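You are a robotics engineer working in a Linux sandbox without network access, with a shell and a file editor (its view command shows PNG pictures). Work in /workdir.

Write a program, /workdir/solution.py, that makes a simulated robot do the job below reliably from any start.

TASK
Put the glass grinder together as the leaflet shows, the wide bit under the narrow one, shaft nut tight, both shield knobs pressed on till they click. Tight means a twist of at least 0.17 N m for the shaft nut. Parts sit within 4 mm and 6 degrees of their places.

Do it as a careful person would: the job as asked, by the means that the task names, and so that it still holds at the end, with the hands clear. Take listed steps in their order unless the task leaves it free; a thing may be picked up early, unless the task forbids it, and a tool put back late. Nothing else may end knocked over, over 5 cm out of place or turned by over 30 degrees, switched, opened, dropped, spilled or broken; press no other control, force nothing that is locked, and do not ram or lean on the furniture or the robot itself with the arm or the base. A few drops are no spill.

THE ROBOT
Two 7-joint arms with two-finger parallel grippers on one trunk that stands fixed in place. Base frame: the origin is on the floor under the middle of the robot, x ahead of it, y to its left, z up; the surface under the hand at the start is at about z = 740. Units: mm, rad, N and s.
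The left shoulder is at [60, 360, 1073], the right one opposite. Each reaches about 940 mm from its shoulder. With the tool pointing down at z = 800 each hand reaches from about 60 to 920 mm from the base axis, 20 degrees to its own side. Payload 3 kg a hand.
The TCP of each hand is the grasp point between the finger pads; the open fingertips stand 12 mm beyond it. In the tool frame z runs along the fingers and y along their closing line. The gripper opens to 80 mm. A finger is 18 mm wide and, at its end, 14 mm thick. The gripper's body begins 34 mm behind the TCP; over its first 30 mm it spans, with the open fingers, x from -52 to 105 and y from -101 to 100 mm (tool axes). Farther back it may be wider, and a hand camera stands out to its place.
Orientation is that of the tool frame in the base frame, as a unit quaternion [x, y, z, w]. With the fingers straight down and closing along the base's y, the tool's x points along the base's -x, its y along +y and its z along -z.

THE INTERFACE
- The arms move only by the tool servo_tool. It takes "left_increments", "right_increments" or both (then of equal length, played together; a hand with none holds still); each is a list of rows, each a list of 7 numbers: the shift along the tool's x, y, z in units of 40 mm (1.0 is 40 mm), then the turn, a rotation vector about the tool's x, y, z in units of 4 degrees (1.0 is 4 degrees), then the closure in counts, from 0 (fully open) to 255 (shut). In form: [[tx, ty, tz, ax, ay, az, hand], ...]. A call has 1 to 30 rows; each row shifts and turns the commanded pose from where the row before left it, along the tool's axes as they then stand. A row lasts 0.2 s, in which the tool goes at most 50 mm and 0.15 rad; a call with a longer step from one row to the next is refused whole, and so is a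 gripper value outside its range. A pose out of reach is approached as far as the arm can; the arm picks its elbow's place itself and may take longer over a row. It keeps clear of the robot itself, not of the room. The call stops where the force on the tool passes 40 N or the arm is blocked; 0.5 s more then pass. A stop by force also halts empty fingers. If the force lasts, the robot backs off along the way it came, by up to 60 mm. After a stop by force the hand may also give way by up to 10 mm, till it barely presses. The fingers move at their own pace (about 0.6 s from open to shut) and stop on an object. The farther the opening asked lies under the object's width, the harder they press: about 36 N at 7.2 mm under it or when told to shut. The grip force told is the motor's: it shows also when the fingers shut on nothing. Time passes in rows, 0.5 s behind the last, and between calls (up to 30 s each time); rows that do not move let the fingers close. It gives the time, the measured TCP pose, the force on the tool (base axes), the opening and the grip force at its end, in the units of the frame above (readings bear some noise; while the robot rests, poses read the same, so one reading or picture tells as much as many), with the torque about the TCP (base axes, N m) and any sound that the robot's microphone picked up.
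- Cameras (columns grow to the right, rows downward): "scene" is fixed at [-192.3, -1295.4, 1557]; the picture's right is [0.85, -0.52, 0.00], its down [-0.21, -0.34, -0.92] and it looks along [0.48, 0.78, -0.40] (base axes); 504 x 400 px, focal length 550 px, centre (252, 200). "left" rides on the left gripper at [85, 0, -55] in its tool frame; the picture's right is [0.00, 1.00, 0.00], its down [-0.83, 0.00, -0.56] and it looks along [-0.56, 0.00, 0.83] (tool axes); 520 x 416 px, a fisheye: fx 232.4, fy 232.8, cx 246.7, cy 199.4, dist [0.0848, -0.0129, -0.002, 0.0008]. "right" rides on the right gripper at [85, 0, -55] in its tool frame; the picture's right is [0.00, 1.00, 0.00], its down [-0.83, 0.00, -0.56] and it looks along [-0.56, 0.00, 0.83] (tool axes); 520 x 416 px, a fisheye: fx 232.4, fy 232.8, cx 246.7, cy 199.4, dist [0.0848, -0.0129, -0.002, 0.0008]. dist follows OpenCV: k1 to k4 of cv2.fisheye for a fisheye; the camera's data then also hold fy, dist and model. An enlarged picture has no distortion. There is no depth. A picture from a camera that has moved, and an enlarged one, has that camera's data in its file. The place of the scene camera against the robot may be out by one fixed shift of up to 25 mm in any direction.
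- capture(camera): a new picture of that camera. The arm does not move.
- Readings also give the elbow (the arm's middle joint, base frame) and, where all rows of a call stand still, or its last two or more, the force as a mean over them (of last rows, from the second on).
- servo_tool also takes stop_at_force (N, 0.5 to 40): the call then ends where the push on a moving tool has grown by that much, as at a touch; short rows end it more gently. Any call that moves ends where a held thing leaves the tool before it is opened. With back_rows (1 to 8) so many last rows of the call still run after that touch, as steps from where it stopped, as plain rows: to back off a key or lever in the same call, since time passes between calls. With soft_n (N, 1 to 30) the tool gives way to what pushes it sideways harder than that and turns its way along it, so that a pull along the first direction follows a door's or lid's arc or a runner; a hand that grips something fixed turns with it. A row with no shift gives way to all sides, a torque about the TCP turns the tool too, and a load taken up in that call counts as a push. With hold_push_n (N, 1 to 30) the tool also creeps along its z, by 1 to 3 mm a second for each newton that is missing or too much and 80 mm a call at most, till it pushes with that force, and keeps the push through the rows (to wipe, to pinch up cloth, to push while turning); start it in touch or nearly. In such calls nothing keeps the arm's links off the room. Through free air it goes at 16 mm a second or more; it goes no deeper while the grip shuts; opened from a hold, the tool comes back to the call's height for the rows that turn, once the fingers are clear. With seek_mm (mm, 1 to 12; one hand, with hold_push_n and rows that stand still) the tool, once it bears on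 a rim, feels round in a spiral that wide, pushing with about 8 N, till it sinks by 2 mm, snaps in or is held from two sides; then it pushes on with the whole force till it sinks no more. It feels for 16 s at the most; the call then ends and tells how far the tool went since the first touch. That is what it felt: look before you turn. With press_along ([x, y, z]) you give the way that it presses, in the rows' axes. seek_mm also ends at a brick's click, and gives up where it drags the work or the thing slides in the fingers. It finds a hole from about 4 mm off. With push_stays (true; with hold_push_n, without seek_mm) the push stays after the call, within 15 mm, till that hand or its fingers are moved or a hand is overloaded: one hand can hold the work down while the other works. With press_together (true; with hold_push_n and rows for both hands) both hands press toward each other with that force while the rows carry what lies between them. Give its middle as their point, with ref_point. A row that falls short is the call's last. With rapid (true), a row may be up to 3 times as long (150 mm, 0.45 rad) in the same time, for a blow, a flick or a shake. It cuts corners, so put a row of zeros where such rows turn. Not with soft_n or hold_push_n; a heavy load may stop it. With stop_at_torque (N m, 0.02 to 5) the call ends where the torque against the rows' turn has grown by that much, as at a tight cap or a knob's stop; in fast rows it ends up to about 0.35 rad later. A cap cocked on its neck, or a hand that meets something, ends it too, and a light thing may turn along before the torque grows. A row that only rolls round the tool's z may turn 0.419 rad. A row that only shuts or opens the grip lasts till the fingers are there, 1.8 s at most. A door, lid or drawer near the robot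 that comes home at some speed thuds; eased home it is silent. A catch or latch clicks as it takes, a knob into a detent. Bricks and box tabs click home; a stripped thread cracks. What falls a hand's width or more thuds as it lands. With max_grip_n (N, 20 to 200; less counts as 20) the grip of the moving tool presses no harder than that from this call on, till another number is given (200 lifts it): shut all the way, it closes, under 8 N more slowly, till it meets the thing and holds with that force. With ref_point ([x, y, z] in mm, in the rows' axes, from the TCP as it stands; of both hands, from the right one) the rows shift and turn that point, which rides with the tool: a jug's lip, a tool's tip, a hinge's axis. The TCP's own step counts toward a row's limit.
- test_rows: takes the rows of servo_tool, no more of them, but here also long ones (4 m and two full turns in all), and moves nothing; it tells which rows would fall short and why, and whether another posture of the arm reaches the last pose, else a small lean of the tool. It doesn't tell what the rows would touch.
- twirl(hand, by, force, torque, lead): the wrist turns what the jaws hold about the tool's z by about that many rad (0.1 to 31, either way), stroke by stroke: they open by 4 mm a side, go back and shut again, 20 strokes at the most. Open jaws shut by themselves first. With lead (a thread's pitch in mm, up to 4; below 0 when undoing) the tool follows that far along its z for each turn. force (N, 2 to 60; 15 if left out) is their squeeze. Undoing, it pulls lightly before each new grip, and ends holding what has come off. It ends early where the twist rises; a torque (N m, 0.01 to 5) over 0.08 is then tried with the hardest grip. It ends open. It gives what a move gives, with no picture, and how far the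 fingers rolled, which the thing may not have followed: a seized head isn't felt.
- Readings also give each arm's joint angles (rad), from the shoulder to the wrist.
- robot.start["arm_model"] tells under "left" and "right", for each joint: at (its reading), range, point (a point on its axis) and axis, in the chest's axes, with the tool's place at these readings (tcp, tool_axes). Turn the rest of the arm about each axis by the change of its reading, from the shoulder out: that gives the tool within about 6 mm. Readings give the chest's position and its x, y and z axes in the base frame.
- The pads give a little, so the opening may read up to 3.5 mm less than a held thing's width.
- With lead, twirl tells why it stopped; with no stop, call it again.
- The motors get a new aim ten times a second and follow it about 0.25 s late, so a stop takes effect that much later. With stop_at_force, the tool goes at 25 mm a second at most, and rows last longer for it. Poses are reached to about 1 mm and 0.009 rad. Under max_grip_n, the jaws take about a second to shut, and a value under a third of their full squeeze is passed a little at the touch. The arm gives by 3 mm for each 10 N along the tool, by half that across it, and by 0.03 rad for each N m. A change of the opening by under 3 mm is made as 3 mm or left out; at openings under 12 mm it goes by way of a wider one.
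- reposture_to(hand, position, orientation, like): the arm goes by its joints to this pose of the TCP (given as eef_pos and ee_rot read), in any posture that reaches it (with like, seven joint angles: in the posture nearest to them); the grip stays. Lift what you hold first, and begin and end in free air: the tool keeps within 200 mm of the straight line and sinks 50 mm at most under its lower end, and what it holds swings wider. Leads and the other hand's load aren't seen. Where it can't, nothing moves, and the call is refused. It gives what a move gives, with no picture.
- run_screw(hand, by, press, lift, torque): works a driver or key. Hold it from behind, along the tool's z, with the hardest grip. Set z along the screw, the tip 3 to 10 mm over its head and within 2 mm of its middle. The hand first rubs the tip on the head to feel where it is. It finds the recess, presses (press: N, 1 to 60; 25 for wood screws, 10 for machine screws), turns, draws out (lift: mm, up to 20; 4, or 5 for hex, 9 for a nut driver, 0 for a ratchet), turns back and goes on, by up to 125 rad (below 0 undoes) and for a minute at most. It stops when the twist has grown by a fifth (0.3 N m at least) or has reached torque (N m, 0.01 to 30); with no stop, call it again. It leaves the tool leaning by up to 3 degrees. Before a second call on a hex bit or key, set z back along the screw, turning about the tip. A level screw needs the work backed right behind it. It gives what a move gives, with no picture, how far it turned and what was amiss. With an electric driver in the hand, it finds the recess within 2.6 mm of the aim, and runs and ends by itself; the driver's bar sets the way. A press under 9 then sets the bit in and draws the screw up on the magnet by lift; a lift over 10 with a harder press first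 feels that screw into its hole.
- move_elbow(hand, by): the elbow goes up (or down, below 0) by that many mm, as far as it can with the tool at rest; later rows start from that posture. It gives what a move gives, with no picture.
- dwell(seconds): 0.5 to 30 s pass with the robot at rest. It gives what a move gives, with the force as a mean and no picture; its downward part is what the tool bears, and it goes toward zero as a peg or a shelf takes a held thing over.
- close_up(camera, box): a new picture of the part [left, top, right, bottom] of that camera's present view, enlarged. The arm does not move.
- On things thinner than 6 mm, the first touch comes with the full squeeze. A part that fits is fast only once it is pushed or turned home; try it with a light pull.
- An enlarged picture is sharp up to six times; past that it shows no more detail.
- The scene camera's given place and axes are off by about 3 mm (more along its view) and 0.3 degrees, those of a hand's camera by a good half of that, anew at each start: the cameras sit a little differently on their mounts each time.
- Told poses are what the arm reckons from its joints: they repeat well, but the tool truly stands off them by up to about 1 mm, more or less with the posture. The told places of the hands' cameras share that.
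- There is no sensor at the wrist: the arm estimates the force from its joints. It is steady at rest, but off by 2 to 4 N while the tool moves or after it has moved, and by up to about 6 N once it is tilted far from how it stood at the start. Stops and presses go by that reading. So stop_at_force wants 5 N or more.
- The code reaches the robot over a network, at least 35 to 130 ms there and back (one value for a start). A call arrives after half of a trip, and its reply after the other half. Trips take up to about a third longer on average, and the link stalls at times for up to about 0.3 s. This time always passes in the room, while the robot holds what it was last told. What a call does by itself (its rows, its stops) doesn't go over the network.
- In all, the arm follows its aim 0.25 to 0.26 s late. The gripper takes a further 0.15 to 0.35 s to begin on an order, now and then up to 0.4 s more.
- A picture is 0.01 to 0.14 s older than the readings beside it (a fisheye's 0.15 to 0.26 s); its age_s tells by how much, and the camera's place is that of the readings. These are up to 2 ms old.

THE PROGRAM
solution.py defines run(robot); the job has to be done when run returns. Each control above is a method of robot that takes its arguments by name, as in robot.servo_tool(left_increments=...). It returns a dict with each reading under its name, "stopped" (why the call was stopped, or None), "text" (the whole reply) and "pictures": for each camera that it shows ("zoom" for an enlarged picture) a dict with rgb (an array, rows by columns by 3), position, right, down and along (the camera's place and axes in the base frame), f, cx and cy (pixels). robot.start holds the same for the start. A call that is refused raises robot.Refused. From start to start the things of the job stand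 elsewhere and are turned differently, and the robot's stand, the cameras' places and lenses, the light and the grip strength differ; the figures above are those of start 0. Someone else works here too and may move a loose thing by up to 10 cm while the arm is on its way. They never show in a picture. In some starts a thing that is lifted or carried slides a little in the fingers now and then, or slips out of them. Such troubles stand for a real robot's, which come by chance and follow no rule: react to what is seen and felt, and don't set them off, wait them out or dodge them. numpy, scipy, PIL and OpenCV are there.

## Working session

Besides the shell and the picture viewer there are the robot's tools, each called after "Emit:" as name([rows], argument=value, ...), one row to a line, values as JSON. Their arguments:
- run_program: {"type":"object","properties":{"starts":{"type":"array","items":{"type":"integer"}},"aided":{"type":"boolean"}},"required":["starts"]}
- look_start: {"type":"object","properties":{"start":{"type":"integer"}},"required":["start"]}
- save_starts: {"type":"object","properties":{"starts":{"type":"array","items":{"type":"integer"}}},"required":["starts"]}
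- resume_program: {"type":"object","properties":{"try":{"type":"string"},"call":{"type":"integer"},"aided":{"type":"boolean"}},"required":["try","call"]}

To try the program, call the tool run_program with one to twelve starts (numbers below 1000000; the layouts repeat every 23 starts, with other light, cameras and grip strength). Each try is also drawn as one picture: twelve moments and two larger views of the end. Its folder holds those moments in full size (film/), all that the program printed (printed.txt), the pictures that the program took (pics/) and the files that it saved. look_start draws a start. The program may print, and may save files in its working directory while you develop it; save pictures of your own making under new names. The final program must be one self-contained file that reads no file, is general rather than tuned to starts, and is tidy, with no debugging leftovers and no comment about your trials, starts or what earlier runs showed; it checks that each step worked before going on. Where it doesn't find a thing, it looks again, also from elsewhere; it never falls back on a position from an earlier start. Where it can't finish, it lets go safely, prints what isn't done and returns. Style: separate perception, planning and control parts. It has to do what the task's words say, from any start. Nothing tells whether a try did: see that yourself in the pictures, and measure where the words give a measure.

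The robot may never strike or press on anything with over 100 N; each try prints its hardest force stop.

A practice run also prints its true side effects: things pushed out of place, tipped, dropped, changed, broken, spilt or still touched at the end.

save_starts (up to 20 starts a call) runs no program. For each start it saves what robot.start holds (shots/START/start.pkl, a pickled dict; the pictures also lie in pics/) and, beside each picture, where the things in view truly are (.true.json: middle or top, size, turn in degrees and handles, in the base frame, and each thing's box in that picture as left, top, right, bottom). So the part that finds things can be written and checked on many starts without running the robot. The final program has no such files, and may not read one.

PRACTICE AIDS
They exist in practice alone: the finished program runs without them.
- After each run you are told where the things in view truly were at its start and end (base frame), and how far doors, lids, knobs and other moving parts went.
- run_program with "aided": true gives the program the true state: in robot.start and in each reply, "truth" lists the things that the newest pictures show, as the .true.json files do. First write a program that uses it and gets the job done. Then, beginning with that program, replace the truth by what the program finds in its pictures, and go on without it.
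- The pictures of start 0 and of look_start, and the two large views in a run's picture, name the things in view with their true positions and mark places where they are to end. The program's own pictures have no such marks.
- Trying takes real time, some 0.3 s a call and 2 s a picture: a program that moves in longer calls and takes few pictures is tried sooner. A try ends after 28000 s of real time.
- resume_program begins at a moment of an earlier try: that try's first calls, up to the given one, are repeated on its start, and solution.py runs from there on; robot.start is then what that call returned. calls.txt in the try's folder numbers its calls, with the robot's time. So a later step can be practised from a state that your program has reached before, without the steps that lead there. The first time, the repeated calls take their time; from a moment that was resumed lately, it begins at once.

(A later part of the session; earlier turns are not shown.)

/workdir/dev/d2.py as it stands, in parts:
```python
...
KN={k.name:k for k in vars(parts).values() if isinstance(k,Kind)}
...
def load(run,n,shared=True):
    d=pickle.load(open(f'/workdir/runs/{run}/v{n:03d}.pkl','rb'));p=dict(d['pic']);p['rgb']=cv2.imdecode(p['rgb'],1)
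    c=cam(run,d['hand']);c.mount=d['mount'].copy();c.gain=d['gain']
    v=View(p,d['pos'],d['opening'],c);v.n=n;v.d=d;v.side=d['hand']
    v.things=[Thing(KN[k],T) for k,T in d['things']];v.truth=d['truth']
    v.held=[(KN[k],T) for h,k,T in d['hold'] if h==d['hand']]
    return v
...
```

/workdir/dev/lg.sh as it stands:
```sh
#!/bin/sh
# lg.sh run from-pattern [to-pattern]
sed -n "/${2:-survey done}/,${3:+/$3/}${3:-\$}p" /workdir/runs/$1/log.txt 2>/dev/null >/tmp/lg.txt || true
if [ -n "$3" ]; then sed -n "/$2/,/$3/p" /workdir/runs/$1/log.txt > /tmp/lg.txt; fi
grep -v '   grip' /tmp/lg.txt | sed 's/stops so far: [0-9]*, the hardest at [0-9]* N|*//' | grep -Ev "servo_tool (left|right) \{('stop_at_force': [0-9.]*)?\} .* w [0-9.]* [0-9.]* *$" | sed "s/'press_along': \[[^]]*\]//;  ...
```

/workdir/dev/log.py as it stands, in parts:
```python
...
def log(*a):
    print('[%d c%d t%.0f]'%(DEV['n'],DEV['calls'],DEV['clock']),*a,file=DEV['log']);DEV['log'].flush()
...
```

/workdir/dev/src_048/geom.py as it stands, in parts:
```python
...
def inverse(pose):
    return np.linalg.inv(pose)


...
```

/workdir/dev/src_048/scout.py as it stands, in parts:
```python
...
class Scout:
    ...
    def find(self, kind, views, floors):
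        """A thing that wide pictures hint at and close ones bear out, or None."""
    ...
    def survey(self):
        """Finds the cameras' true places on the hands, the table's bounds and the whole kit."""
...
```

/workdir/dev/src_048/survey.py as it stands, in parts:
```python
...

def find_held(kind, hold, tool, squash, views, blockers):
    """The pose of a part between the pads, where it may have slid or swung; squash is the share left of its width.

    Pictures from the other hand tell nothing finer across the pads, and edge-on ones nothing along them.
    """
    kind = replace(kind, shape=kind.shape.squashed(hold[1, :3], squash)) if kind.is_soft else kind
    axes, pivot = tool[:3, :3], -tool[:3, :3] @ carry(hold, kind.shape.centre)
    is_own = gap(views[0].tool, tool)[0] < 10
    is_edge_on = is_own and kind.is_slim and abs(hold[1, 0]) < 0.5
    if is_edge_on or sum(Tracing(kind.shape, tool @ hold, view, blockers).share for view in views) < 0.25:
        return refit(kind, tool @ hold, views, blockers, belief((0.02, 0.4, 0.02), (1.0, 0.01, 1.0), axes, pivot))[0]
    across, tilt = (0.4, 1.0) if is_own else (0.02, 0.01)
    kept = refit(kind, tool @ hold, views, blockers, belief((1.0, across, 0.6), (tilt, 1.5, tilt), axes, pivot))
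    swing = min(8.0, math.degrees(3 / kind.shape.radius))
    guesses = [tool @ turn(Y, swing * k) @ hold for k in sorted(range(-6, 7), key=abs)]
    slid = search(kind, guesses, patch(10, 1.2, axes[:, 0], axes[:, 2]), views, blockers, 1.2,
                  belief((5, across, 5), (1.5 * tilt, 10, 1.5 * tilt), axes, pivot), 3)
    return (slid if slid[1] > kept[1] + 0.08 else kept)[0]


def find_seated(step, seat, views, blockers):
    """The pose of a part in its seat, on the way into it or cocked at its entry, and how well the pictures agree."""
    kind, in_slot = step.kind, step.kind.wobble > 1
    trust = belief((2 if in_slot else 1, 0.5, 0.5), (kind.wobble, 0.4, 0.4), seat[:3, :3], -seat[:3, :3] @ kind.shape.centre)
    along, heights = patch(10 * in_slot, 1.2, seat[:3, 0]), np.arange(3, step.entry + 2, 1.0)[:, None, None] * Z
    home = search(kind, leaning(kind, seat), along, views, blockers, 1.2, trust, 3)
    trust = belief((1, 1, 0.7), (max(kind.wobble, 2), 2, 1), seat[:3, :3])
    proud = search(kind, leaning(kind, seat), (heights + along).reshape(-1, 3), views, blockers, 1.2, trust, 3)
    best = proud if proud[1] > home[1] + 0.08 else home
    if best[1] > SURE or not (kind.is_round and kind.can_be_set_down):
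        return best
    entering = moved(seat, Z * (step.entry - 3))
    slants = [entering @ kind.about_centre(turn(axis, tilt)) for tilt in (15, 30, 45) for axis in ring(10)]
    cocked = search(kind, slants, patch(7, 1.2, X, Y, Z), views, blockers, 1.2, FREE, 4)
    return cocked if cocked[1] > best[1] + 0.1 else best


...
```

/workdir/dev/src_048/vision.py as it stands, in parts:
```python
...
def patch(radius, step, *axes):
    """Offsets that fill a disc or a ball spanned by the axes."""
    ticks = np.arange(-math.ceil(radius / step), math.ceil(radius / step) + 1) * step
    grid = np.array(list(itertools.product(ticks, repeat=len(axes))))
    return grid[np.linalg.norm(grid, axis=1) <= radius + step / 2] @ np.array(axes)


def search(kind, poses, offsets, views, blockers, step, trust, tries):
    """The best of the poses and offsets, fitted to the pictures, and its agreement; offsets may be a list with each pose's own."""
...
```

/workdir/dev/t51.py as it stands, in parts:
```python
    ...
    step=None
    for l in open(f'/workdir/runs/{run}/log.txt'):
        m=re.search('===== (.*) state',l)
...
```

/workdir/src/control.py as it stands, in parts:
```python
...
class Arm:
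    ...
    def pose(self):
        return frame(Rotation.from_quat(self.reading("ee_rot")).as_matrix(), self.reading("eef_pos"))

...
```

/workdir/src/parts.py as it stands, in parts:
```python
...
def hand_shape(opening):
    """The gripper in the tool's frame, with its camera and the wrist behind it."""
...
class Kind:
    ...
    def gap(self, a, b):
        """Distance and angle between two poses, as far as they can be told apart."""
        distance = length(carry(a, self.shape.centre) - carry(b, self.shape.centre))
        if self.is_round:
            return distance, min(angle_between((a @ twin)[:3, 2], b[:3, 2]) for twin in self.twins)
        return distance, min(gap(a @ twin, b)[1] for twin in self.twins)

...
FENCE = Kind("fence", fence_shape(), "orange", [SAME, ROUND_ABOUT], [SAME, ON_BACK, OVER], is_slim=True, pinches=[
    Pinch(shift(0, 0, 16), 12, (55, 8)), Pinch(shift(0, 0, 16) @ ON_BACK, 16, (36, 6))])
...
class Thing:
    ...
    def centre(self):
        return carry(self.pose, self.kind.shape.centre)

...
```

```bash
cd /workdir/dev; W=175 ./lg.sh 053_start211 '===== narrow' | head -70
```

```text
[123 c567 t913] ===== narrow bit state05_567.pkl cpu 65 real 685
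[123 c567 t913] route narrow bit [665. -87. 765.] ('2.4', 'right', '[666. -86. 776.] yaw 72 lean 30', 'direct [698. 194. 879.] yaw -154 lean 30') 5.7s
[124 c575 t935] near narrow bit [665.5 -87. 765. ] yaw -3.0 tilt 0.2 err [0.5 -0. 1. ] d [0.2 0.2 -0.2 -0. -0. 0.4] s 0.89 [123]
[125 c588 t950] held narrow bit d(tool) [-0. -0. 0. -0. -0.3 -0.1] err [0.7 -0.5 1. ] [124]
[125 c588 t950] route narrow bit [666. -87. 812.] ('1.0', 'right', '[666. -86. 822.] yaw 72 lean 30', 'direct [698. 193. 879.] yaw -154 lean 30')
[126 c593 t962] group housing d [-0.9 1.8 0.6 -0. -0. 0.2] err [0.3 -1.1 0.6] s 0.82 [125]
[127 c594 t962] held narrow bit d(tool) [0.4 -0.1 0.5 0.3 -0.3 0. ] err [-0.1 -0.1 1. ] [126]
[128 c598 t966] held narrow bit d(tool) [-0.1 0. 0.1 -0. 0.1 -0.1] err [-0.3 0.6 1.2] [127]
[128 c598 t966] group housing d [-0.1 0.3 0.6 -0.1 -0.1 0. ] err [0.2 -0.9 0.6] s 0.79 [125, 127]
[128 c602 t973] lowered, left 1.0
[130 c613 t994] SEATED [0.6 -0.1] s 0.71 TRUE off [1. -0. 1.] tilt 0 [128, 129]
[130 c613 t994] ===== shaft nut state06_613.pkl cpu 72 real 744
[130 c613 t994] route shaft nut [473. 128. 747.] ('0.8', 'left', '[473. 128. 756.] yaw 35 lean 0', 'direct [698. 196. 893.] yaw 11 lean 0') 0.3s
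[131 c617 t999] near shaft nut [472.3 126.1 747. ] yaw -25.1 tilt 0.1 d [-0.6 -1.5 -0.2 -0. 0. 0.3] s 0.81 [130]
[132 c631 t1015] held shaft nut d(tool) [-0.4 0.1 0.2 -0.2 0.5 0. ] [131]
[132 c631 t1015] route shaft nut [472. 127. 794.] ('0.0', 'left', '[472. 127. 803.] yaw 35 lean 0', 'direct [698. 195. 893.] yaw 56 lean 1')
[133 c634 t1020] group housing d [-0.1 -0.5 0.8 0. 0. -0.2] err [0.1 -1.5 0.8] s 0.80 [132]
[134 c635 t1020] held shaft nut d(tool) [-0. -0.1 0. 0.2 0.3 0. ] [133]
[135 c639 t1024] held shaft nut d(tool) [-0. 0. 0. 0. 0.1 -0. ] [134]
[135 c639 t1024] group housing d [0.1 -0.1 0.7 0. 0.1 -0. ] err [0.2 -1.5 0.7] s 0.74 [132, 134]
[135 c647 t1034] left f7.0 [698.1, 194.3, 901.6] F [0.6, 1.8, 0.4] w 22.5 25.3 stop 7: force
[135 c647 t1034] lowered, left -0.1
[135 c648 t1097] twirl left {'hand': 'left', 'by': 31, 'force': 15, 'torque': 0.25, 'lead': 1.25} [698.7, 195.2, 897.9] F [1.1, 0.3, -0.5] w 35.8 0.0 fingers rolled: 20.769|st
[135 c649 t1157] twirl left {'hand': 'left', 'by': 31, 'force': 15, 'torque': 0.25, 'lead': 1.25} [698.5, 195.2, 895.4] F [0.6, 0.7, -2.0] w 35.8 0.1 fingers rolled: 15.708|st
[135 c650 t1180] twirl left {'hand': 'left', 'by': 31, 'force': 15, 'torque': 0.25, 'lead': 1.25} [698.8, 195.3, 895.2] F [0.9, 0.8, -0.4] w 35.8 0.1 fingers rolled: 1.117|str
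[137 c657 t1190] SEATED [0.4 0.2] s 0.81 [135, 136]
[137 c657 t1190] ===== work grid state07_657.pkl cpu 73 real 972
[137 c657 t1190] route work grid [888. 534. 750.] ('21.8', 'left', '[876. 530. 764.] yaw -158 lean 20', 'drag [744. 601. 764.] yaw -158 lean 20') 0.9s
[137 c657 t1190] route work grid [715. 426. 749.] ('1.4', 'left', '[764. 407. 763.] yaw -75 lean 15', 'direct [734. 279. 856.] yaw -4 lean 15') 0.5s
[138 c661 t1196] near work grid [715.5 425.2 749.7] yaw 14.8 tilt 0.2 err [1.5 -0.8 1.7] d [0.4 -0.3 0.3 0. 0.5 -0. ] s 0.90 [137]
[139 c670 t1208] held work grid d(tool) [-0.1 0.2 0.3 -0.1 -0.1 0.1] err [0.8 -1.4 0.8] [138]
[139 c670 t1208] route work grid [716. 426. 796.] ('0.2', 'left', '[765. 407. 809.] yaw -75 lean 15', 'direct [734. 279. 856.] yaw -4 lean 15')
[140 c674 t1216] group housing d [0.2 0.4 0.7 0.1 -0.1 -0. ] err [0.4 -1. 0.7] s 0.77 [139]
[141 c675 t1216] held work grid d(tool) [0.1 -0.1 0.1 0.1 0.2 0.1] err [0.2 -0.5 0.8] [140]
[142 c679 t1222] held work grid d(tool) [-0.1 0. -0.2 0.1 0.1 0.1] err [0.5 -0.6 1.4] [141]
[142 c679 t1222] group housing d [-0.2 -0.1 0.7 0.1 -0.1 0. ] err [0.2 -1.1 0.7] s 0.77 [139, 141]
[142 c679 t1222] refit water tray [697.5 194.7 825.8] yaw -94.3 tilt 0.2 err [-0.5 -0.3 0.8] d [0.1 -0.1 0.1 -0. -0.1 -0.1] s 0.77 [139, 141]
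[142 c687 t1231] lowered, left -0.2
[144 c694 t1241] SEATED [0.9 0.5] s 0.78 TRUE off [-0. -0. -0.] tilt 0 [142, 143]
[144 c694 t1241] ===== work grid state08_694.pkl cpu 76 real 1008
[144 c694 t1241] route work grid [888. 534. 750.] ('22.2', 'left', '[876. 530. 764.] yaw -158 lean 20', 'drag [730. 499. 764.] yaw -158 lean 20') 0.7s
[145 c700 t1255] near work grid [887.9 534.4 750. ] yaw 21.5 tilt 0.7 err [0.9 -1.6 2. ] d [0.1 0.2 0.4 0.1 0.4 -0.1] s 0.88 [144]
[145 c702 t1259] left f7.0 [877.3, 530.8, 760.3] F [-0.5, -0.9, -0.8] w 25.2 0.0 stop 10: force
[145 c703 t1266] left {push: 10.0, } [731.5, 500.1, 759.9] F [3.9, 2.2, 10.6] w 25.2 0.1 
[147 c711 t1278] examine work grid [742.1 504.1 749.8] yaw 21.3 tilt 0.3 err [1.1 -0.9 1.8] score 0.76 0.5s
[147 c711 t1278] route work grid [742. 504. 750.] ('1.6', 'left', '[793. 491. 763.] yaw -69 lean 15', 'direct [661. 110. 856.] yaw 176 lean 15') 0.6s
[148 c715 t1285] near work grid [742.3 503.8 749.9] yaw 21.2 tilt 0.2 err [1.3 -1.2 1.9] d [0.2 -0.2 0.1 0. 0.5 -0.1] s 0.91 [147]
[149 c729 t1302] held work grid d(tool) [0.4 0.2 0.6 -0.2 0.2 0.1] err [1.1 -1.1 0.7] [148]
[149 c729 t1302] route work grid [742. 504. 796.] ('0.3', 'left', '[793. 491. 809.] yaw -69 lean 15', 'direct [660. 110. 856.] yaw 176 lean 15')
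[150 c735 t1314] group housing d [0.1 -1.4 1.5 0. 0. -0. ] err [0.4 -2.4 1.5] s 0.76 [149]
[151 c736 t1314] held work grid d(tool) [0.2 0.2 -0.5 0.3 0.3 0.2] err [-0.2 -2.3 2.3] [150]
[152 c740 t1319] held work grid d(tool) [-0.2 -0.1 0.2 0.1 -0.3 -0.1] err [0.2 -2.4 1.7] [151]
[152 c740 t1319] group housing d [0.1 -0. 1.1 -0. 0. 0. ] err [0.4 -2.4 1.1] s 0.66 [149, 151]
[152 c740 t1319] refit water tray [698. 193.4 826.2] yaw -94.2 tilt 0.1 err [-0. -1.6 1.2] d [0.2 -0.1 -0. -0. 0. 0. ] s 0.29 [149, 151]
[152 c748 t1329] lowered, left -0.3
[154 c755 t1338] SEATED [0.6 0.1] s 0.82 TRUE off [0. -1. -0.] tilt 0 [152, 153]
[154 c755 t1338] ===== fence state09_755.pkl cpu 79 real 1071
[154 c755 t1338] route fence [682. -254. 753.] ('1.7', 'right', '[652. -255. 767.] yaw 3 lean 15', 'direct [644. 167. 858.] yaw 86 lean 15') 1.4s
[155 c762 t1354] near fence [682.7 -253.8 752.7] yaw 3.2 tilt 0.3 err [0.7 0.2 0.7] d [0.2 -0.2 -0.2 -0. -0. 0. ] s 0.94 [154]
[155 c762 t1354] refit fence [682.9 -253.9 752.5] yaw 3.2 tilt 0.2 err [0.9 0.1 0.5] d [0.2 -0. -0.2 -0.1 -0.1 -0. ] s 0.94 [154]
[155 c762 t1354] refit fence [682.8 -253.9 760.5] yaw 3.2 tilt 179.9 err [0.8 0.1 8.5] d [0.2 -0. -0.2 -0.1 -0. -0. ] s 0.60 [154]
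[155 c762 t1354] refit fence [682.9 -251.8 756.3] yaw 2.8 tilt 90.8 err [0.9 2.2 4.3] d [0.5 -1.9 -0.4 0.6 -2.3 -0.3] s 0.26 [154]
[155 c762 t1354] refit fence [682.3 -255.9 757. ] yaw 3.3 tilt 88.2 err [0.3 -1.9 5. ] d [-0.6 2. 0.4 1.7 -2. 0.2] s 0.29 [154]
[156 c773 t1368] held fence d(tool) [0. 0. 0. 0.3 -0. -0.2] err [0.7 0.2 0.2] [155]
[156 c773 t1368] route fence [683. -255. 799.] ('0.6', 'right', '[652. -256. 813.] yaw 3 lean 15', 'direct [644. 167. 858.] yaw 86 lean 15')
[157 c779 t1380] group housing d [0. 1.7 0.6 0.1 -0. 0.2] err [0.5 -0.7 0.6] s 0.63 [156]
[158 c780 t1380] held fence d(tool) [0. 0.3 0. 0. -0. -0.4] err [0.4 0.9 3.1] [157]
[159 c784 t1387] held fence d(tool) [1.4 0. 1.8 0. 2.2 0. ] err [-0.7 0.3 0.8] [158]
[160 c788 t1392] held fence d(tool) [-0. -0.3 0. 0.1 0. 0.3] err [0.2 0.3 1.5] [159]
[160 c788 t1392] group housing d [0.1 0.2 0.9 0.2 0. 0.1] err [0.6 -0.4 0.9] s 0.63 [156, 159]
```

```bash
cd /workdir/dev; W=190 ./lg.sh 053_start211 '===== narrow splash' | grep -v "group\|refit" | head -75
```

```text
(no output)
```

```bash
cd /workdir/dev; grep -n "=====" ../runs/053_start211/log.txt | tail -4 | cut -c1-120; W=190 ./lg.sh 053_start211 '===== narrow guard' | grep -v "group\|refit" | head -60
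```

```text
209:[144 c694 t1241] ===== work grid state08_694.pkl cpu 76 real 1008
230:[154 c755 t1338] ===== fence state09_755.pkl cpu 79 real 1071
257:[162 c799 t1408] ===== wide guard state10_799.pkl cpu 82 real 1119
282:[174 c861 t1518] ===== narrow guard state11_861.pkl cpu 91 real 1240
[174 c861 t1518] ===== narrow guard state11_861.pkl cpu 91 real 1240
[174 c861 t1518] route narrow guard [838. -169. 795.] ('4.4', 'right', '[833. -168. 829.] yaw 4 lean 15', 'handover') 4.9s
[174 c861 t1518] route narrow guard [835. -125. 796.] ('4.1', 'right', '[830. -124. 817.] yaw 5 lean 15', 'handover') 3.9s
[175 c868 t1541] near narrow guard [835.4 -123.2 794.8] yaw 4.6 tilt 3.1 err [1.4 -0.2 0.8] d [0.7 1.4 -0.7 -0.8 -0.1 -0.3] s 0.93 [174]
[176 c878 t1553] held narrow guard d(tool) [0. -0.1 -0. 0.1 0. -0.2] err [3.2 0.3 21.8] [175]
[177 c879 t1553] RACK stays 0.80 d 1.5
[177 c879 t1553] route narrow guard [835. -126. 841.] ('3.9', 'right', '[830. -126. 862.] yaw 5 lean 15', 'handover') 2.4s
[178 c885 t1568] held narrow guard d(tool) [0. 0.1 0. -0.4 0. 0.1] err [2.1 -25.4 -2.4] [177]
[179 c892 t1582] left f7.0 [600.8, 32.9, 1061.4] F [-4.3, 1.8, -1.0] w 19.0 0.1 stop 8: force
[179 c892 t1582] MISHAP the hands met over the narrow guard
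[179 c893 t1584] route narrow guard [602. 3. 1059.] ('3.5', 'right', '[602. -22. 1060.] yaw -60 lean 83', 'handover') 2.4s
[180 c898 t1598] held narrow guard d(tool) [-0. -0.1 -0. 0.3 -0. -0. ] err [1.4 -26. -3.2] [179]
[181 c904 t1610] left f7.0 [599.6, 28.9, 1061.1] F [-4.2, 1.6, 1.5] w 19.0 0.1 stop 8: force
[181 c904 t1610] MISHAP the hands met over the narrow guard
[181 c905 t1612] route narrow guard [600. 0. 1058.] ('3.5', 'right', '[602. -26. 1059.] yaw -80 lean 82', 'handover') 2.5s
[182 c909 t1623] held narrow guard d(tool) [0. 0.1 0. -0.1 0. 0. ] err [1. -25.6 -3.3] [181]
[183 c915 t1635] left f7.0 [599.6, 29.7, 1061.3] F [-3.6, -0.1, -0.3] w 19.0 0.0 stop 8: force
[183 c915 t1635] MISHAP the hands met over the narrow guard
[183 c916 t1638] route narrow guard [600. 0. 1058.] ('3.5', 'right', '[601. -25. 1059.] yaw -81 lean 82', 'handover') 2.4s
[184 c920 t1648] held narrow guard d(tool) [0. -0.4 -0. 0.2 0. 0.6] err [0.1 -26. -3.4] [183]
[185 c926 t1660] left f7.0 [599.6, 29.9, 1061.3] F [-4.1, 1.6, 1.5] w 19.0 0.1 stop 8: force
[185 c926 t1660] MISHAP the hands met over the narrow guard
[185 c927 t1662] route narrow guard [600. 0. 1058.] ('3.5', 'right', '[601. -25. 1059.] yaw -81 lean 83', 'handover') 2.4s
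[186 c931 t1673] held narrow guard d(tool) [-0. 0.2 0. -0.3 -0. -0.3] err [0.7 -25.2 -2.8] [185]
[187 c937 t1685] left f7.0 [600.4, 30.7, 1061.1] F [-3.3, 2.5, 0.0] w 19.0 0.1 stop 8: force
[187 c937 t1685] MISHAP the hands met over the narrow guard
[187 c938 t1687] route narrow guard [601. -0. 1058.] ('3.5', 'right', '[601. -25. 1060.] yaw -81 lean 82', 'handover') 2.4s
[188 c942 t1698] held narrow guard d(tool) [0. -0.3 -0. 0.2 0. 0.5] err [0.3 -25.8 -3.3] [187]
[189 c948 t1710] left f7.0 [599.8, 30.0, 1061.3] F [-4.1, 2.2, 0.5] w 19.0 0.0 stop 8: force
[189 c948 t1710] MISHAP the hands met over the narrow guard
[189 c949 t1712] route narrow guard [600. 0. 1058.] ('3.5', 'right', '[601. -25. 1059.] yaw -81 lean 82', 'handover') 2.3s
[190 c953 t1723] held narrow guard d(tool) [0. -0. -0. 0.1 0. 0.1] err [0.1 -25.3 -3.1] [189]
[191 c959 t1735] left f7.0 [600.3, 29.9, 1060.9] F [-3.0, 2.3, 0.6] w 19.0 0.1 stop 8: force
[191 c959 t1735] MISHAP the hands met over the narrow guard
[191 c960 t1737] route narrow guard [600. -0. 1058.] ('3.5', 'right', '[601. -25. 1059.] yaw -81 lean 82', 'handover') 2.3s
[192 c964 t1748] held narrow guard d(tool) [-0. 0.1 0. -0.1 0. -0. ] err [0.2 -24.7 -3.1] [191]
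[193 c970 t1760] left f7.0 [600.5, 28.7, 1061.1] F [-4.4, 2.7, 0.5] w 19.0 0.1 stop 8: force
[193 c970 t1760] MISHAP the hands met over the narrow guard
[193 c971 t1762] route narrow guard [600. 0. 1058.] ('3.5', 'right', '[602. -26. 1059.] yaw -81 lean 82', 'handover') 2.4s
[194 c975 t1773] held narrow guard d(tool) [-0. 0. -0. 0. -0. -0.2] err [0.5 -24.9 -3.2] [193]
[195 c981 t1784] left f7.0 [600.1, 30.4, 1061.1] F [-3.8, 1.2, 1.6] w 19.0 0.1 stop 8: force
[195 c981 t1784] MISHAP the hands met over the narrow guard
[195 c982 t1787] route narrow guard [600. 0. 1058.] ('3.5', 'right', '[601. -24. 1059.] yaw -81 lean 82', 'handover') 2.3s
[196 c986 t1798] held narrow guard d(tool) [0. -0. 0. -0. 0. 0.1] err [0.7 -25.7 -2.9] [195]
[197 c992 t1809] left f7.0 [599.6, 30.6, 1060.4] F [-2.5, 3.1, -1.1] w 19.0 0.0 stop 8: force
[197 c992 t1809] MISHAP the hands met over the narrow guard
[197 c993 t1812] route narrow guard [600. 0. 1057.] ('3.5', 'right', '[602. -24. 1059.] yaw -81 lean 82', 'handover') 2.4s
[198 c997 t1822] held narrow guard d(tool) [-0. 0.1 -0. 0. -0. -0.3] err [0.8 -25.4 -3.4] [197]
[199 c1003 t1834] left f7.0 [599.8, 29.9, 1060.3] F [-4.1, 1.4, 1.0] w 19.0 0.0 stop 8: force
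[199 c1003 t1834] MISHAP the hands met over the narrow guard
[199 c1004 t1837] route narrow guard [600. 1. 1058.] ('3.5', 'right', '[601. -25. 1059.] yaw -81 lean 82', 'handover') 2.3s
[200 c1008 t1847] held narrow guard d(tool) [-0. 0.2 0. -0.1 0. -0.3] err [0.4 -25.7 -2.9] [199]
[201 c1014 t1859] left f7.0 [600.3, 31.0, 1061.6] F [-3.8, 2.1, 0.6] w 19.0 0.0 stop 8: force
[201 c1014 t1859] MISHAP the hands met over the narrow guard
[201 c1015 t1861] route narrow guard [600. 0. 1058.] ('3.5', 'right', '[601. -24. 1060.] yaw -81 lean 83', 'handover') 2.3s
[202 c1019 t1872] held narrow guard d(tool) [0. -0.1 -0. 0. 0. 0.2] err [0.4 -25. -3.5] [201]
[203 c1025 t1884] left f7.0 [600.4, 30.2, 1061.8] F [-4.6, 2.8, 0.8] w 19.0 0.1 stop 8: force
[203 c1025 t1884] MISHAP the hands met over the narrow guard
[203 c1026 t1886] route narrow guard [600. 0. 1059.] ('3.5', 'right', '[601. -24. 1060.] yaw -81 lean 83', 'handover') 2.4s
[203 c1027 t1886] Traceback (most recent call last):
```

```bash
cd /workdir; cat src/vision.py
```

```text
from parts import *

# ======================================================================
# PERCEPTION: pictures, and fitting known shapes to them
# ======================================================================

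NOMINAL_MOUNT = shift(85, 0, -55) @ turn(Y, -34.25) @ turn(Z, 90)
TABLE_TINT = np.array([1.0, 0.685, 0.54])
# Ranges of hue (degrees) and saturation after white balance.
COLOURS = {"table": (13, 25, 0.29, 0.64), "red": (-20, 11.5, 0.6, 2), "orange": (11.5, 27, 0.63, 2),
           "yellow": (29, 65, 0.65, 2), "brass": (22, 58, 0.64, 2), "wood": (24.5, 48, 0.36, 0.8),
           "blue": (202, 255, 0.3, 2), "teal": (140, 202, 0.25, 2), "grey": (-99, 400, -1, 0.28)}
LEVELS = np.arange(256, dtype=np.float32)
PLAY_DOWN_SHADE = np.eye(3) - 0.4 / 3


def ramp(values, middle, width):
    return np.clip((values - middle) / width + 0.5, 0, 1)


def sample(image, pixels):
    """An image's values at an array of (column, row) points."""
    flat = pixels.reshape(len(pixels), -1, 2).astype(np.float32)
    return cv2.remap(image, flat, None, cv2.INTER_LINEAR).reshape(pixels.shape[:-1] + image.shape[2:])


def tones(rgb):
    """A picture in log channels, with brightness played down against colour."""
    return cv2.transform(cv2.LUT(rgb, np.log(LEVELS + 20)), PLAY_DOWN_SHADE)


def gradients(image):
    return cv2.Scharr(image, -1, 1, 0, scale=1 / 32), cv2.Scharr(image, -1, 0, 1, scale=1 / 32)


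class Camera:
    """A hand's camera: its lens, its place on the tool and its white balance."""

    def __init__(self, picture):
        self.matrix = np.array([[picture["f"], 0, picture["cx"]], [0, picture["fy"], picture["cy"]], [0, 0, 1]])
        self.distortion = np.array(picture["dist"], float)
        self.size = np.array(picture["rgb"].shape[1::-1])
        self.mount = NOMINAL_MOUNT.copy()
        self.gain = np.ones(3)

    def boxes(self, tool, points):
        """Square parts of the fisheye picture that show the points between them; its last rows show the palm."""
        local = carry(inverse(tool @ self.mount), points)
        flat = local[:, :2] / np.maximum(local[:, 2:], 1.0)
        pixels = cv2.fisheye.distortPoints(flat[None], self.matrix, self.distortion)[0]
        free = self.size[0], min(self.size[1], self.matrix[1, 2] + 0.72 * self.matrix[1, 1])
        low, high = np.clip([pixels.min(0) - 15, pixels.max(0) + 15], 0, free)
        half = np.clip(max(high - low) / 2, 54, 150)
        ticks = [(a + half, b - half) if b - a > 2 * half + 60 else ((a + b) / 2,) for a, b in zip(low, high)]
        middles = np.clip(list(itertools.product(*ticks)), half, np.subtract(free, half))
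        return [[int(value) for value in (*(middle - half), *(middle + half))] for middle in middles]

    def balance(self, views):
        """Sets the white balance by the table top."""
        pixels = np.vstack([view.rgb[::8, ::8].reshape(-1, 3) for view in views]).astype(np.float32)
        hue, saturation, _ = cv2.cvtColor(pixels[None], cv2.COLOR_RGB2HSV)[0].T
        table = pixels[(hue < 26) & (saturation > 0.3) & (saturation < 0.7)]
        gain = TABLE_TINT / np.median(table / table[:, :1], axis=0)
        self.gain = gain / gain.max()


class View:
    """An enlarged picture, with the pose and the opening of the hand that took it."""

    def __init__(self, picture, position, opening, camera):
        axes = Rotation.from_matrix(np.stack([picture["right"], picture["down"], picture["along"]], 1)).as_matrix()
        self.tool = frame(axes @ NOMINAL_MOUNT[:3, :3].T, position)
        self.opening, self.gripper = opening, hand_shape(round(opening))
        self.camera, self.rgb = camera, np.ascontiguousarray(picture["rgb"], np.uint8)
        self.focal, self.middle = picture["f"], np.array([picture["cx"], picture["cy"]]) - 0.5
        self.size = np.array(self.rgb.shape[1::-1])

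    @property
    def hand(self):
        return self.gripper, self.tool

    @property
    def pose(self):
        return self.tool @ self.camera.mount

    @property
    def eye(self):
        return self.pose[:3, 3]

    def project(self, points):
        local = carry(inverse(self.pose), points)
        return local[..., :2] / np.maximum(local[..., 2:], 1.0) * self.focal + self.middle

    def shows(self, pixels, border=4):
        return (np.minimum(pixels, self.size - 1 - pixels) > border).all(-1)

    def scale(self, point):
        """Pixels to the millimetre at a point."""
        return self.focal / max(carry(inverse(self.pose), point)[2], 1.0)

    @functools.lru_cache(5)
    def slopes(self):
        """Gradients of the tones along the columns and along the rows."""
        return gradients(cv2.GaussianBlur(tones(self.rgb), (0, 0), 0.9))

    @functools.lru_cache(5)
    def mask(self, colour):
        """How much each pixel has the named colour, from 0 to 1."""
        image = cv2.transform(cv2.GaussianBlur(self.rgb, (0, 0), 0.7), np.diag(self.camera.gain))
        hue, saturation, value = cv2.split(cv2.cvtColor(image, cv2.COLOR_RGB2HSV_FULL))
        hues, depths = (LEVELS * 360 / 256 + 40) % 360 - 40, LEVELS / 255
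        lights = LEVELS / float(np.median(value[::8, ::8]) + 5)
        if colour == "black":
            dim = cv2.LUT(value, ramp(-lights, -0.95, 0.3)) * cv2.LUT(saturation, ramp(-depths, -0.3, 0.1))
            return np.maximum(cv2.LUT(value, ramp(-lights, -0.3, 0.15)), dim)
        if colour == "white":
            return cv2.LUT(value, ramp(lights, 0.85, 0.3)) * cv2.LUT(saturation, ramp(-depths, -0.22, 0.08))
        low, high, pale, deep = COLOURS[colour]
        return (cv2.LUT(hue, ramp(hues, low, 3) * ramp(-hues, -high, 3)) * cv2.LUT(value, ramp(depths, 0.07, 0.06))
                * cv2.LUT(saturation, ramp(depths, pale, 0.08) * ramp(-depths, -deep, 0.08)))

    def uncovered(self, pieces):
        """A mask of the pixels that show neither the fingers nor any of some convex pieces, given by their corners."""
        mask = np.ones(self.rgb.shape[:2], np.float32)
        pieces = np.vstack([carry(self.tool, self.gripper.pieces[:6]), *pieces])
        ahead = (carry(inverse(self.pose), pieces)[..., 2] > 10).all(1)
        for corners in np.clip(self.project(pieces[ahead]), -4000, 4000).round().astype(np.int32):
            cv2.fillConvexPoly(mask, cv2.convexHull(corners), 0.0)
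        return mask

    def in_the_way(self, blockers, centre, radius):
        """Those of the bodies, and the hand itself, that may hide a ball."""
        way, found = self.eye - centre, [self.hand]
        for shape, pose in blockers:
            offset = carry(pose, shape.centre) - centre
            if length(offset - way * min(max(offset @ way / (way @ way), 0), 1)) < shape.radius + radius and not shape.is_clear:
                found.append((shape, pose))
        return found

    def unhidden(self, points, blockers):
        free, eye = self.shows(self.project(points)), self.eye
        for shape, pose in blockers:
            own = inverse(pose)
            free[free] = ~shape.hides(carry(own, points[free]), carry(own, eye), 1.0)
        return free

    def outline(self, shape, pose, blockers, most):
        """A body's edges as seen here: points, outward ways, weights, which are contours; and the share in sight."""
        edges = shape.edges[self.shows(self.project(carry(pose, shape.edges[:, :3])))]
        some = edges[::math.ceil(len(edges) / (2.5 * most)) | 1]
        points, outward, weights, contour = shape.outline(some, carry(inverse(pose), self.eye))
        points, outward = carry(pose, points), outward @ pose[:3, :3].T
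        free = self.unhidden(points, blockers)
        share = weights[free].sum() / (weights.sum() + 1e-9) * len(edges) / len(shape.edges)
        return points[free], outward[free], weights[free], contour[free], share

    def normals(self, points, outward):
        """Where edges lie in the picture, their outward normals there, and how these shift as the edges move."""
        pose = self.pose
        local, out = (points - pose[:3, 3]) @ pose[:3, :3], outward @ pose[:3, :3]
        normals = unit(out[:, :2])
        flat = local[:, :2] / local[:, 2:]
        pull = np.column_stack([normals, -(normals * flat).sum(1)]) * self.focal / local[:, 2:]
        return flat * self.focal + self.middle, normals, pull @ pose[:3, :3].T

    def nearest_edges(self, pixels, normals, reach):
        """For each pixel: how far along its normal the likeliest edge lies, and how much that edge stands out."""
        side = 5
        steps = np.arange(-reach - side, reach + side + 1, dtype=np.float32)
        normals, pixels = normals.astype(np.float32), pixels.astype(np.float32)
        probes = pixels[:, None] + steps[:, None] * normals[:, None]
        aside = (normals[:, ::-1] * np.float32([-2, 2]))[:, None]
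        columns, rows = (sample(slope, probes - aside) + sample(slope, probes) + sample(slope, probes + aside)
                         for slope in self.slopes())
        cosine, sine = normals[:, None, :1] / 3, normals[:, None, 1:] / 3
        across, along = (np.sqrt(np.einsum("ijk,ijk->ij", slope, slope))
                         for slope in (columns * cosine + rows * sine, rows * cosine - columns * sine))
        inner = across[:, side:-side]
        strength = inner - np.minimum(across[:, :-2 * side], across[:, 2 * side:])
        peaks = ((inner >= across[:, side - 1:-side - 1]) & (inner > across[:, side + 1:1 - side])
                 & (inner > 2 * along[:, side:-side]) & (strength > 0.008))
        merit = np.sqrt(peaks * strength) * np.exp(-0.5 * (steps[side:-side] / (0.6 * reach)) ** 2)
        index, best = np.arange(len(pixels)), merit.argmax(1)
        before, peak, after = (across[index, best + side + k] for k in (-1, 0, 1))
        offsets = steps[best + side] + np.clip(0.5 * (before - after) / (before - 2 * peak + after - 1e-9), -0.5, 0.5)
        return offsets, (strength * peaks)[index, best]

    def responses(self, colour, centre, radius, step):
        """Maps around a ball for a search in steps: edges in 8 ways, the colour's slope, their corner and scale."""
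        scale, middle = self.scale(centre), self.project(centre)
        half = 1.5 * radius * scale + 10
        left, top = np.clip(middle - half, 0, self.size - 24).astype(int)
        right, bottom = np.clip(middle + half, (left + 24, top + 24), self.size).astype(int)
        factor = min(1.0, 1.5 / (step * scale))
        image, mask = (cv2.resize(whole, None, fx=factor, fy=factor, interpolation=cv2.INTER_AREA) for whole in
                       (tones(self.rgb[top:bottom, left:right]), self.mask(colour)[top:bottom, left:right]))
        columns, rows = gradients(cv2.GaussianBlur(image, (0, 0), 0.7))
        xx, xy, yy = (np.einsum("ijk,ijk->ij", a, b) for a, b in ((columns, columns), (columns, rows), (rows, rows)))
        energy = [np.sqrt(abs(xx + yy + (xx - yy) * math.cos(k * math.pi / 4) + 2 * xy * math.sin(k * math.pi / 4)) / 2)
                  for k in range(8)]
        edges = [np.maximum(energy[k] - 1.5 * energy[(k + 4) % 8], 0) for k in range(8)]
        blur = max(0.6, 0.6 * step * scale * factor)
        edges = np.array([cv2.GaussianBlur(edge / (edge + 0.045), (0, 0), blur) for edge in edges])
        return edges, gradients(cv2.GaussianBlur(mask, (0, 0), 1.3 * blur) * 3.3 * blur), (left, top), factor


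def balanced(weights, normals):
    """Weights that sum to 1, in which the few edges that run across the rest count for more."""
    spread = normals.T @ (normals * weights[:, None]) / weights.sum() + 0.08 * np.eye(2)
    weights = weights * (normals @ np.linalg.inv(spread) * normals).sum(1)
    return weights / weights.sum()


class Tracing:
    """A body's edges as one picture should show them, kept in the body's frame while its pose is fitted."""

    def __init__(self, shape, pose, view, blockers):
        self.view, self.radius = view, shape.radius
        hiding = view.in_the_way(blockers, carry(pose, shape.centre), shape.radius)
        points, outward, self.weights, self.contour, self.share = view.outline(shape, pose, hiding, 150 + 2 * shape.radius)
        self.points, self.outward = carry(inverse(pose), points), outward @ pose[:3, :3]
        self.scale = view.scale(carry(pose, shape.centre))

    def __bool__(self):
        return len(self.points) >= 4

    def terms(self, pose, reach):
        """What the picture says about a pose: edge points, their shift per mm, their misses (mm) and weights."""
        points = carry(pose, self.points)
        pixels, normals, pull = self.view.normals(points, self.outward @ pose[:3, :3].T)
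        span = max(2, round(reach * self.scale))
        offsets, strength = self.view.nearest_edges(pixels, normals, span)
        # The samples of one picture share their errors, so together they count for a few only.
        worth = min(1.0, (8 + self.radius / 4) / self.weights.sum()) / (0.1 + 0.25 / self.scale) ** 2
        weights = worth * self.weights * strength / (strength + 0.025) / (1 + (offsets / (0.35 * span)) ** 2)
        return points, pull / self.scale, offsets / self.scale, weights


def belief(shifts, turns, axes=np.eye(3), pivot=(0, 0, 0)):
    """The information matrix of a pose that is known to so many mm and degrees along the given axes.

    The shifts are those of a pivot, which is given from the body's middle.
    """
    basis = np.kron(np.eye(2), axes)
    basis[3:, :3] = np.cross(np.eye(3), pivot) @ axes
    return basis @ np.diag(1 / np.array([*shifts, *np.radians(turns)]) ** 2) @ basis.T


FREE = belief((15, 15, 15), (20, 20, 20))
LEVEL = belief((15, 15, 0.7), (0.1, 0.1, 20))


def deviation(pose, reference, centre):
    turned = cv2.Rodrigues(pose[:3, :3] @ reference[:3, :3].T)[0][:, 0]
    return np.hstack([carry(pose, centre) - carry(reference, centre), turned])


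def fit(shape, start, views, blockers, trust, reaches, riders=()):
    """Moves a body from a first guess till its edges meet those in the pictures; reaches are in mm.

    Riders are further bodies, with their poses in the first one's frame, that move with it.
    """
    pose, traced, group = start, None, [(shape, SAME), *riders]
    for reach in reaches:
        if traced is None or gap(pose, traced)[0] > 2.5 or gap(pose, traced)[1] > 1.5:
            traced, bodies = pose, [(member, pose @ own) for member, own in group]
            tracings = [(Tracing(*body, view, [*blockers, *bodies[:k], *bodies[k + 1:]]), group[k][1])
                        for view in views for k, body in enumerate(bodies)]
        centre = carry(pose, shape.centre)
        normal, right = trust.copy(), -trust @ deviation(pose, start, shape.centre)
        for tracing, own in tracings:
            if tracing:
                points, pull, misses, weights = tracing.terms(pose @ own, reach)
                rows = np.hstack([pull, cross(points - centre, pull)])
                normal += rows.T @ (rows * weights[:, None])
                right += rows.T @ (weights * misses)
        pose = nudged(pose, np.linalg.solve(normal, right), centre)
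    return pose


def agreement(kind, pose, views, blockers, enough=0.35):
    """How well the pictures bear out a pose, from 0 to 1, by its edges and by its colour ending at them.

    It is less where the share of the edges that is in sight is not enough.
    """
    met, coloured, seen, rim = 0.0, 0.0, 0.0, 0.0
    for view in views:
        tracing = Tracing(kind.shape, pose, view, blockers)
        if not tracing:
            continue
        pixels, normals, _ = view.normals(carry(pose, tracing.points), tracing.outward @ pose[:3, :3].T)
        slack = 0.6 + 0.3 * tracing.scale
        offsets, strength = view.nearest_edges(pixels, normals, max(2, round(2 * slack)))
        weights = tracing.share * balanced(tracing.weights, normals)
        met += weights @ (ramp(strength, 0.018, 0.02) * np.exp(-0.5 * (offsets / slack) ** 2))
        inside, outside = (sample(view.mask(kind.colour), pixels + side * normals * (tracing.scale + 1)) for side in SIDES)
        coloured += (weights * tracing.contour) @ (inside * (1 - 0.7 * outside))
        seen, rim = seen + tracing.share, rim + weights @ tracing.contour
    colour = (coloured / (rim + 1e-9) + 0.01) / (kind.coloured + 0.01)
    return met / max(seen, enough * len(views)) * (0.3 + 0.7 * min(1.0, colour))


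def scan(kind, poses, offsets, views, blockers, step):
    """A coarse score for each of the poses at each of its offsets, all in one row."""
    scores, seen = [np.zeros(len(own)) for own in offsets], np.zeros(len(poses))
    centre, reach = carry(poses[0], kind.shape.centre), max(np.sqrt(dot(own, own).max()) for own in offsets)
    for view in views:
        edges, slopes, corner, factor = view.responses(kind.colour, centre, kind.shape.radius + reach, step)
        height, width = edges.shape[1:]
        hiding = view.in_the_way(blockers, centre, kind.shape.radius)
        inward = inverse(view.pose)
        focal, (left, top) = np.float32(view.focal * factor), np.float32((view.middle + 0.5 - corner) * factor)
        for k, pose in enumerate(poses):
            points, outward, weights, contour, share = view.outline(kind.shape, pose, hiding, 50 + kind.shape.radius / 2)
            if len(points) < 4:
                continue
            normals = view.normals(points, outward)[1].astype(np.float32)
            ways = np.round(np.arctan2(normals[:, 1], normals[:, 0]) * 8 / math.pi).astype(np.int32) % 8
            moves = (inward[:3, :3] @ offsets[k].T).astype(np.float32)[:, :, None]
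            x, y, z = carry(inward, points).T.astype(np.float32)[:, None] + moves
            cell = (np.clip(y / z * focal + top, 0, height - 1).astype(np.int32) * width
                    + np.clip(x / z * focal + left, 0, width - 1).astype(np.int32))
            fall = np.clip(-slopes[0].take(cell) * normals[:, 0] - slopes[1].take(cell) * normals[:, 1], -0.3, 1.0)
            weights = balanced(weights, normals).astype(np.float32)
            scores[k] += share * (edges.take(cell + ways * height * width) @ weights + 0.7 * fall @ (weights * contour))
            seen[k] += share
    return np.hstack([own / max(share, 0.35 * len(views)) for own, share in zip(scores, seen)])


def patch(radius, step, *axes):
    """Offsets that fill a disc or a ball spanned by the axes."""
    ticks = np.arange(-math.ceil(radius / step), math.ceil(radius / step) + 1) * step
    grid = np.array(list(itertools.product(ticks, repeat=len(axes))))
    return grid[np.linalg.norm(grid, axis=1) <= radius + step / 2] @ np.array(axes)


def search(kind, poses, offsets, views, blockers, step, trust, tries):
    """The best of the poses and offsets, fitted to the pictures, and its agreement; offsets may be a list with each pose's own."""
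    offsets = offsets if isinstance(offsets, list) else [offsets] * len(poses)
    scores, ends = scan(kind, poses, offsets, views, blockers, step), np.cumsum([len(own) for own in offsets])
    tried, best = [], (0.0, poses[0])
    for number in np.argsort(-scores)[:70 * tries]:
        k = np.searchsorted(ends, number, "right")
        guess = moved(poses[k], offsets[k][number - ends[k]])
        apart = [kind.gap(guess, other) for other in tried]
        if any(distance < 2.2 * step and math.radians(angle) * kind.shape.radius < 3 * step for distance, angle in apart):
            continue
        if len(tried) == tries or (tried and scores[number] < 0.7 * scores.max()):
            break
        tried.append(guess)
        pose = fit(kind.shape, guess, views, blockers, trust, np.geomspace(1.5 * step, 0.7, 6))
        best = max(best, (agreement(kind, pose, views, blockers), pose), key=lambda found: found[0])
    return best[1], best[0]


def camera_shift(view):
    """How far a camera sits off its place on the tool, going by where its picture shows the pads."""
    blocks, edges = pads_shapes(view.opening)
    trust = belief((4, 4, 4), (0.05, 0.05, 0.05), view.tool[:3, :3], view.eye - carry(view.tool, blocks.centre))
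    view.gripper = edges
    rough, _ = search(Kind("pads", blocks, "black"), [view.tool], patch(8, 0.7, X, Y, Z), [view], [], 0.7, trust, 6)
    seen = fit(edges, rough, [view], [], trust, (1.0, 0.7, 0.5, 0.5))
    return carry(inverse(seen), view.eye) - view.camera.mount[:3, 3]
```

```bash
cd /workdir; cat dev/d2.py dev/res.sh dev/sub.py; grep -n "is_slim" src/*.py | cut -c1-160; grep -n "def edge_on" -A8 src/space.py; grep -n "def find_viewpoint" -A32 src/space.py
```

```text
from data import *
from scout import *
import parts
KN={k.name:k for k in vars(parts).values() if isinstance(k,Kind)}
_c={}
def cam(run,h):
    if (run,h) not in _c:
        st=pickle.load(open('/workdir/shots/0/start.pkl','rb'));_c[run,h]=Camera(st['pictures'][h])
    return _c[run,h]
def load(run,n,shared=True):
    d=pickle.load(open(f'/workdir/runs/{run}/v{n:03d}.pkl','rb'));p=dict(d['pic']);p['rgb']=cv2.imdecode(p['rgb'],1)
    c=cam(run,d['hand']);c.mount=d['mount'].copy();c.gain=d['gain']
    v=View(p,d['pos'],d['opening'],c);v.n=n;v.d=d;v.side=d['hand']
    v.things=[Thing(KN[k],T) for k,T in d['things']];v.truth=d['truth']
    v.held=[(KN[k],T) for h,k,T in d['hold'] if h==d['hand']]
    return v
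def scene_of(v):
    sc=Scene();sc.things=list(v.things);return sc
def show(run,ns,cols=3,size=520,marks=True):
    ims=[]
    for n in ns:
        v=load(run,n)
        held=[k for k,T in v.held]
        b=[t.body for t in v.things]+[(k.shape,v.tool@T) for k,T in v.held]
        im=overlay(v,[],1)
        if marks:
            im=cv2.resize((255*(v.rgb[:,:,::-1]/255.)**.75).astype(np.uint8),None,fx=1,fy=1)
            for i,(shape,pose) in enumerate(b):
                if carry(inverse(v.pose),carry(pose,shape.centre))[2]<20: continue
                P,o,w,c,sh=v.outline(shape,pose,[v.hand]+b[:i]+b[i+1:],500)
                for (a,bb) in (v.project(P)+0.5): cv2.circle(im,(int(a),int(bb)),0,(0,255,0),-1)
            im=np.ascontiguousarray(im[::-1,::-1])
        cv2.putText(im,str(n),(4,18),0,0.6,(255,255,255),2);ims.append(im)
    montage(ims,cols,size)
if __name__=='__main__':
    show(sys.argv[1],[int(a) for a in sys.argv[4:]],int(sys.argv[2]),abs(int(sys.argv[3])),int(sys.argv[3])>0)
#!/bin/sh
# usage: res.sh run stateprefix  -> builds solution.py that resumes there, prints call number
cd /workdir/dev
f=$(basename $(ls ../runs/$1/state$2_*.pkl | head -1))
sed "s|^RESUME=None|RESUME=('/workdir/runs/$1','$f')|" ${3:-e5.py} > /tmp/e_res.py
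./mk.sh log.py /tmp/e_res.py; echo $f
def sub(f,a,b,c=1):
    f='/workdir/'+f
    s=open(f).read(); assert a in s,(f,a); open(f,'w').write(s.replace(a,b,c))
def cut(f,a,b,new):
    "replace from the start of a up to the start of b (b=None: end)"
    f='/workdir/'+f
    s=open(f).read(); i=s.index(a); j=len(s) if b is None else s.index(b,i+1); open(f,'w').write(s[:i]+new+s[j:])
src/handle.py:167:            sliding = 0.02 if thing.kind.is_slim else 1.0
src/job.py:202:        if step.kind.is_slim and (views := self.side_views(arm, load_and_seat())):
src/job.py:292:        eyes = [view.eye for view in views] + edge_on(self.seat_of(step), centre) * step.kind.is_slim
src/parts.py:173:    is_slim: bool = False
src/parts.py:256:WIDE_GUARD, NARROW_GUARD = (block_kind(name, "yellow", width, 3, 85, 0.5, GUARD_LIES, is_slim=True, wobble=5.0)
src/parts.py:258:FENCE = Kind("fence", fence_shape(), "orange", [SAME, ROUND_ABOUT], [SAME, ON_BACK, OVER], is_slim=True, pinches=[
src/survey.py:342:    is_edge_on = is_own and kind.is_slim and abs(hold[1, 0]) < 0.5
159:def edge_on(pose, centre):
160-    """Eyes round a point that lie in the plane of a pose's x and z."""
161-    return list(centre + 200 * ring(8)[:, :2] @ pose[:3, [0, 2]].T)
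162-
163-
164-def find_viewpoint(arms, centre, radius, space, blockers, earlier):
165-    """An arm and a pose from which its camera sees a ball well, and from another side than the earlier eyes."""
166-    probes = centre + np.vstack([ring(6) * radius * 0.5, Z * 0])
167-    options = []
164:def find_viewpoint(arms, centre, radius, space, blockers, earlier):
165-    """An arm and a pose from which its camera sees a ball well, and from another side than the earlier eyes."""
166-    probes = centre + np.vstack([ring(6) * radius * 0.5, Z * 0])
167-    options = []
168-    for arm in arms:
169-        for farther, lean, yaw in itertools.product((1.0, 1.4, 2.0), (-22, 0, 18), range(0, 360, 20)):
170-            tool = tool_pose((0, 0, 0), yaw, lean)
171-            camera = tool @ arm.camera.mount
172-            eye = centre - camera[:3, 2] * (165 + 1.1 * radius) * farther
173-            tool = moved(tool, eye - camera[:3, 3])
174-            alike = sum(max(0.0, 1 - angle_between(eye - centre, other - centre) / 55) ** 2 for other in earlier)
175-            distance, angle = gap(arm.pose, tool)
176-            cost = reach_cost(arm, tool) + 1.5 * (farther - 1) + 8 * alike + distance / 700 + angle / 300
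177-            options.append((float(cost), arm, tool, eye))
178-    best = (np.inf, None, None)
179-    for cost, arm, tool, eye in sorted(options, key=lambda option: option[0]):
180-        if cost >= best[0]:
181-            break
182-        hidden = np.zeros(len(probes), bool)
183-        for shape, pose in blockers:
184-            hidden |= shape.hides(carry(inverse(pose), probes), carry(inverse(pose), eye))
185-        cost += 8 * hidden.mean()
186-        if cost >= best[0] or space.room(hand_shape(round(arm.opening)), tool, 28, 27) < 27:
187-            continue
188-        (joints,), (spare,) = arm.kinematics.solve([tool])
189-        cost += joint_cost(spare)
190-        if cost < best[0] and space.link_room(arm, joints) > 15:
191-            best = (cost, arm, tool)
192-    return best[1:]
```

```bash
cd /workdir; cp dev/sub.py /tmp/; cat > dev/t60.py <<'E'
import sys,re,glob,time
from d2 import *
import survey
src=open('/workdir/src/survey.py').read()
i=src.index('def find_held');j=src.index('def find_seated')
ns=dict(vars(survey));exec(src[i:j].replace('patch(10, 1.2, axes[:, 0], axes[:, 2])','patch(max(10, min(kind.shape.radius / 1.7, 28)), 1.2, axes[:, 0], axes[:, 2])'),ns);wide=ns['find_held']
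for run in sys.argv[1:]:
    n=0;ch=0;tt=0
    for l in open(f'/workdir/runs/{run}/log.txt'):
        m=re.search(r'held (.*) d\(tool\).*\[([\d, ]+)\] [\d.]+s',l)
        if not m: continue
        kind=KN[m[1]];vs=[load(run,int(k)) for k in m[2].split(',')]
        v=vs[0];hs=[h for h in v.d['hold'] if h[1]==m[1]]
        if not hs: continue
        hold=hs[0][2]
        th=[t for t in v.things if t.kind is kind]
        if hs[0][0]==v.side: tool=v.tool;t=min(th,key=lambda t:gap(t.pose,tool@hold)[0]);op=v.opening
        else:
            t=max(th,key=lambda t:t.centre[2]);tool=t.pose@inverse(hold);op=3 if kind is not FENCE else 10
        bl=[x.body for x in v.things if x is not t]+[(hand_shape(round(op)),tool)]
        a=survey.find_held(kind,hold,tool,1.0,vs,bl);t0=time.process_time();b=wide(kind,hold,tool,1.0,vs,bl);tt+=time.process_time()-t0
        n+=1
        if max(kind.gap(a,b))>1: ch+=1;print(run,m[1],m[2],np.round(kind.gap(a,b),1),l[l.find('err'):][:24])
    print(run,n,ch,'%.1f'%(tt/max(n,1)))
E
cd dev; ls ../runs | grep "^05[13]" | tr '\n' ' '; timeout 550 python3 t60.py $(ls ../runs | grep "^053") 2>&1 | tail -30
```

```text
051_start108 051_start114 051_start200 051_start201 051_start202 051_start203 051_start204 051_start205 053_start200 053_start211 053_start212 053_start213 053_start214 053_start215 053_start216 053_start28 053_start200 62 0 0.1
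053_start211 wick sponge 100 [0.7 1.1] err [ 1.4 -1.2  0.2] tr(
053_start211 54 1 0.1
053_start212 wick sponge 149 [ 2.5 10.5] err [-0.1 -0.  -0.3] tr(
053_start212 77 1 0.1
053_start213 wick sponge 96 [ 4.9 17.9] err [ 0.  -0.4 -1.3] tr(
053_start213 68 1 0.1
053_start214 wick sponge 101 [ 1.  12.8] err [ 0.1 -1.1 -1.6] tr(
053_start214 67 1 0.1
053_start215 wick sponge 132 [0.6 2. ] err [ 1.1 -1.4  0. ] tr(
053_start215 wick sponge 142 [ 3.6 18.1] err [ 0.3  0.5 -0.6] tr(
053_start215 73 2 0.1
053_start216 wick sponge 105 [ 4.  15.5] err [ 0.4  0.2 -0.1] tr(
053_start216 wick sponge 109 [1.9 1.9] err [-0.1 -1.1  0. ] tr(
053_start216 63 2 0.1
053_start28 8 0 0.1
```

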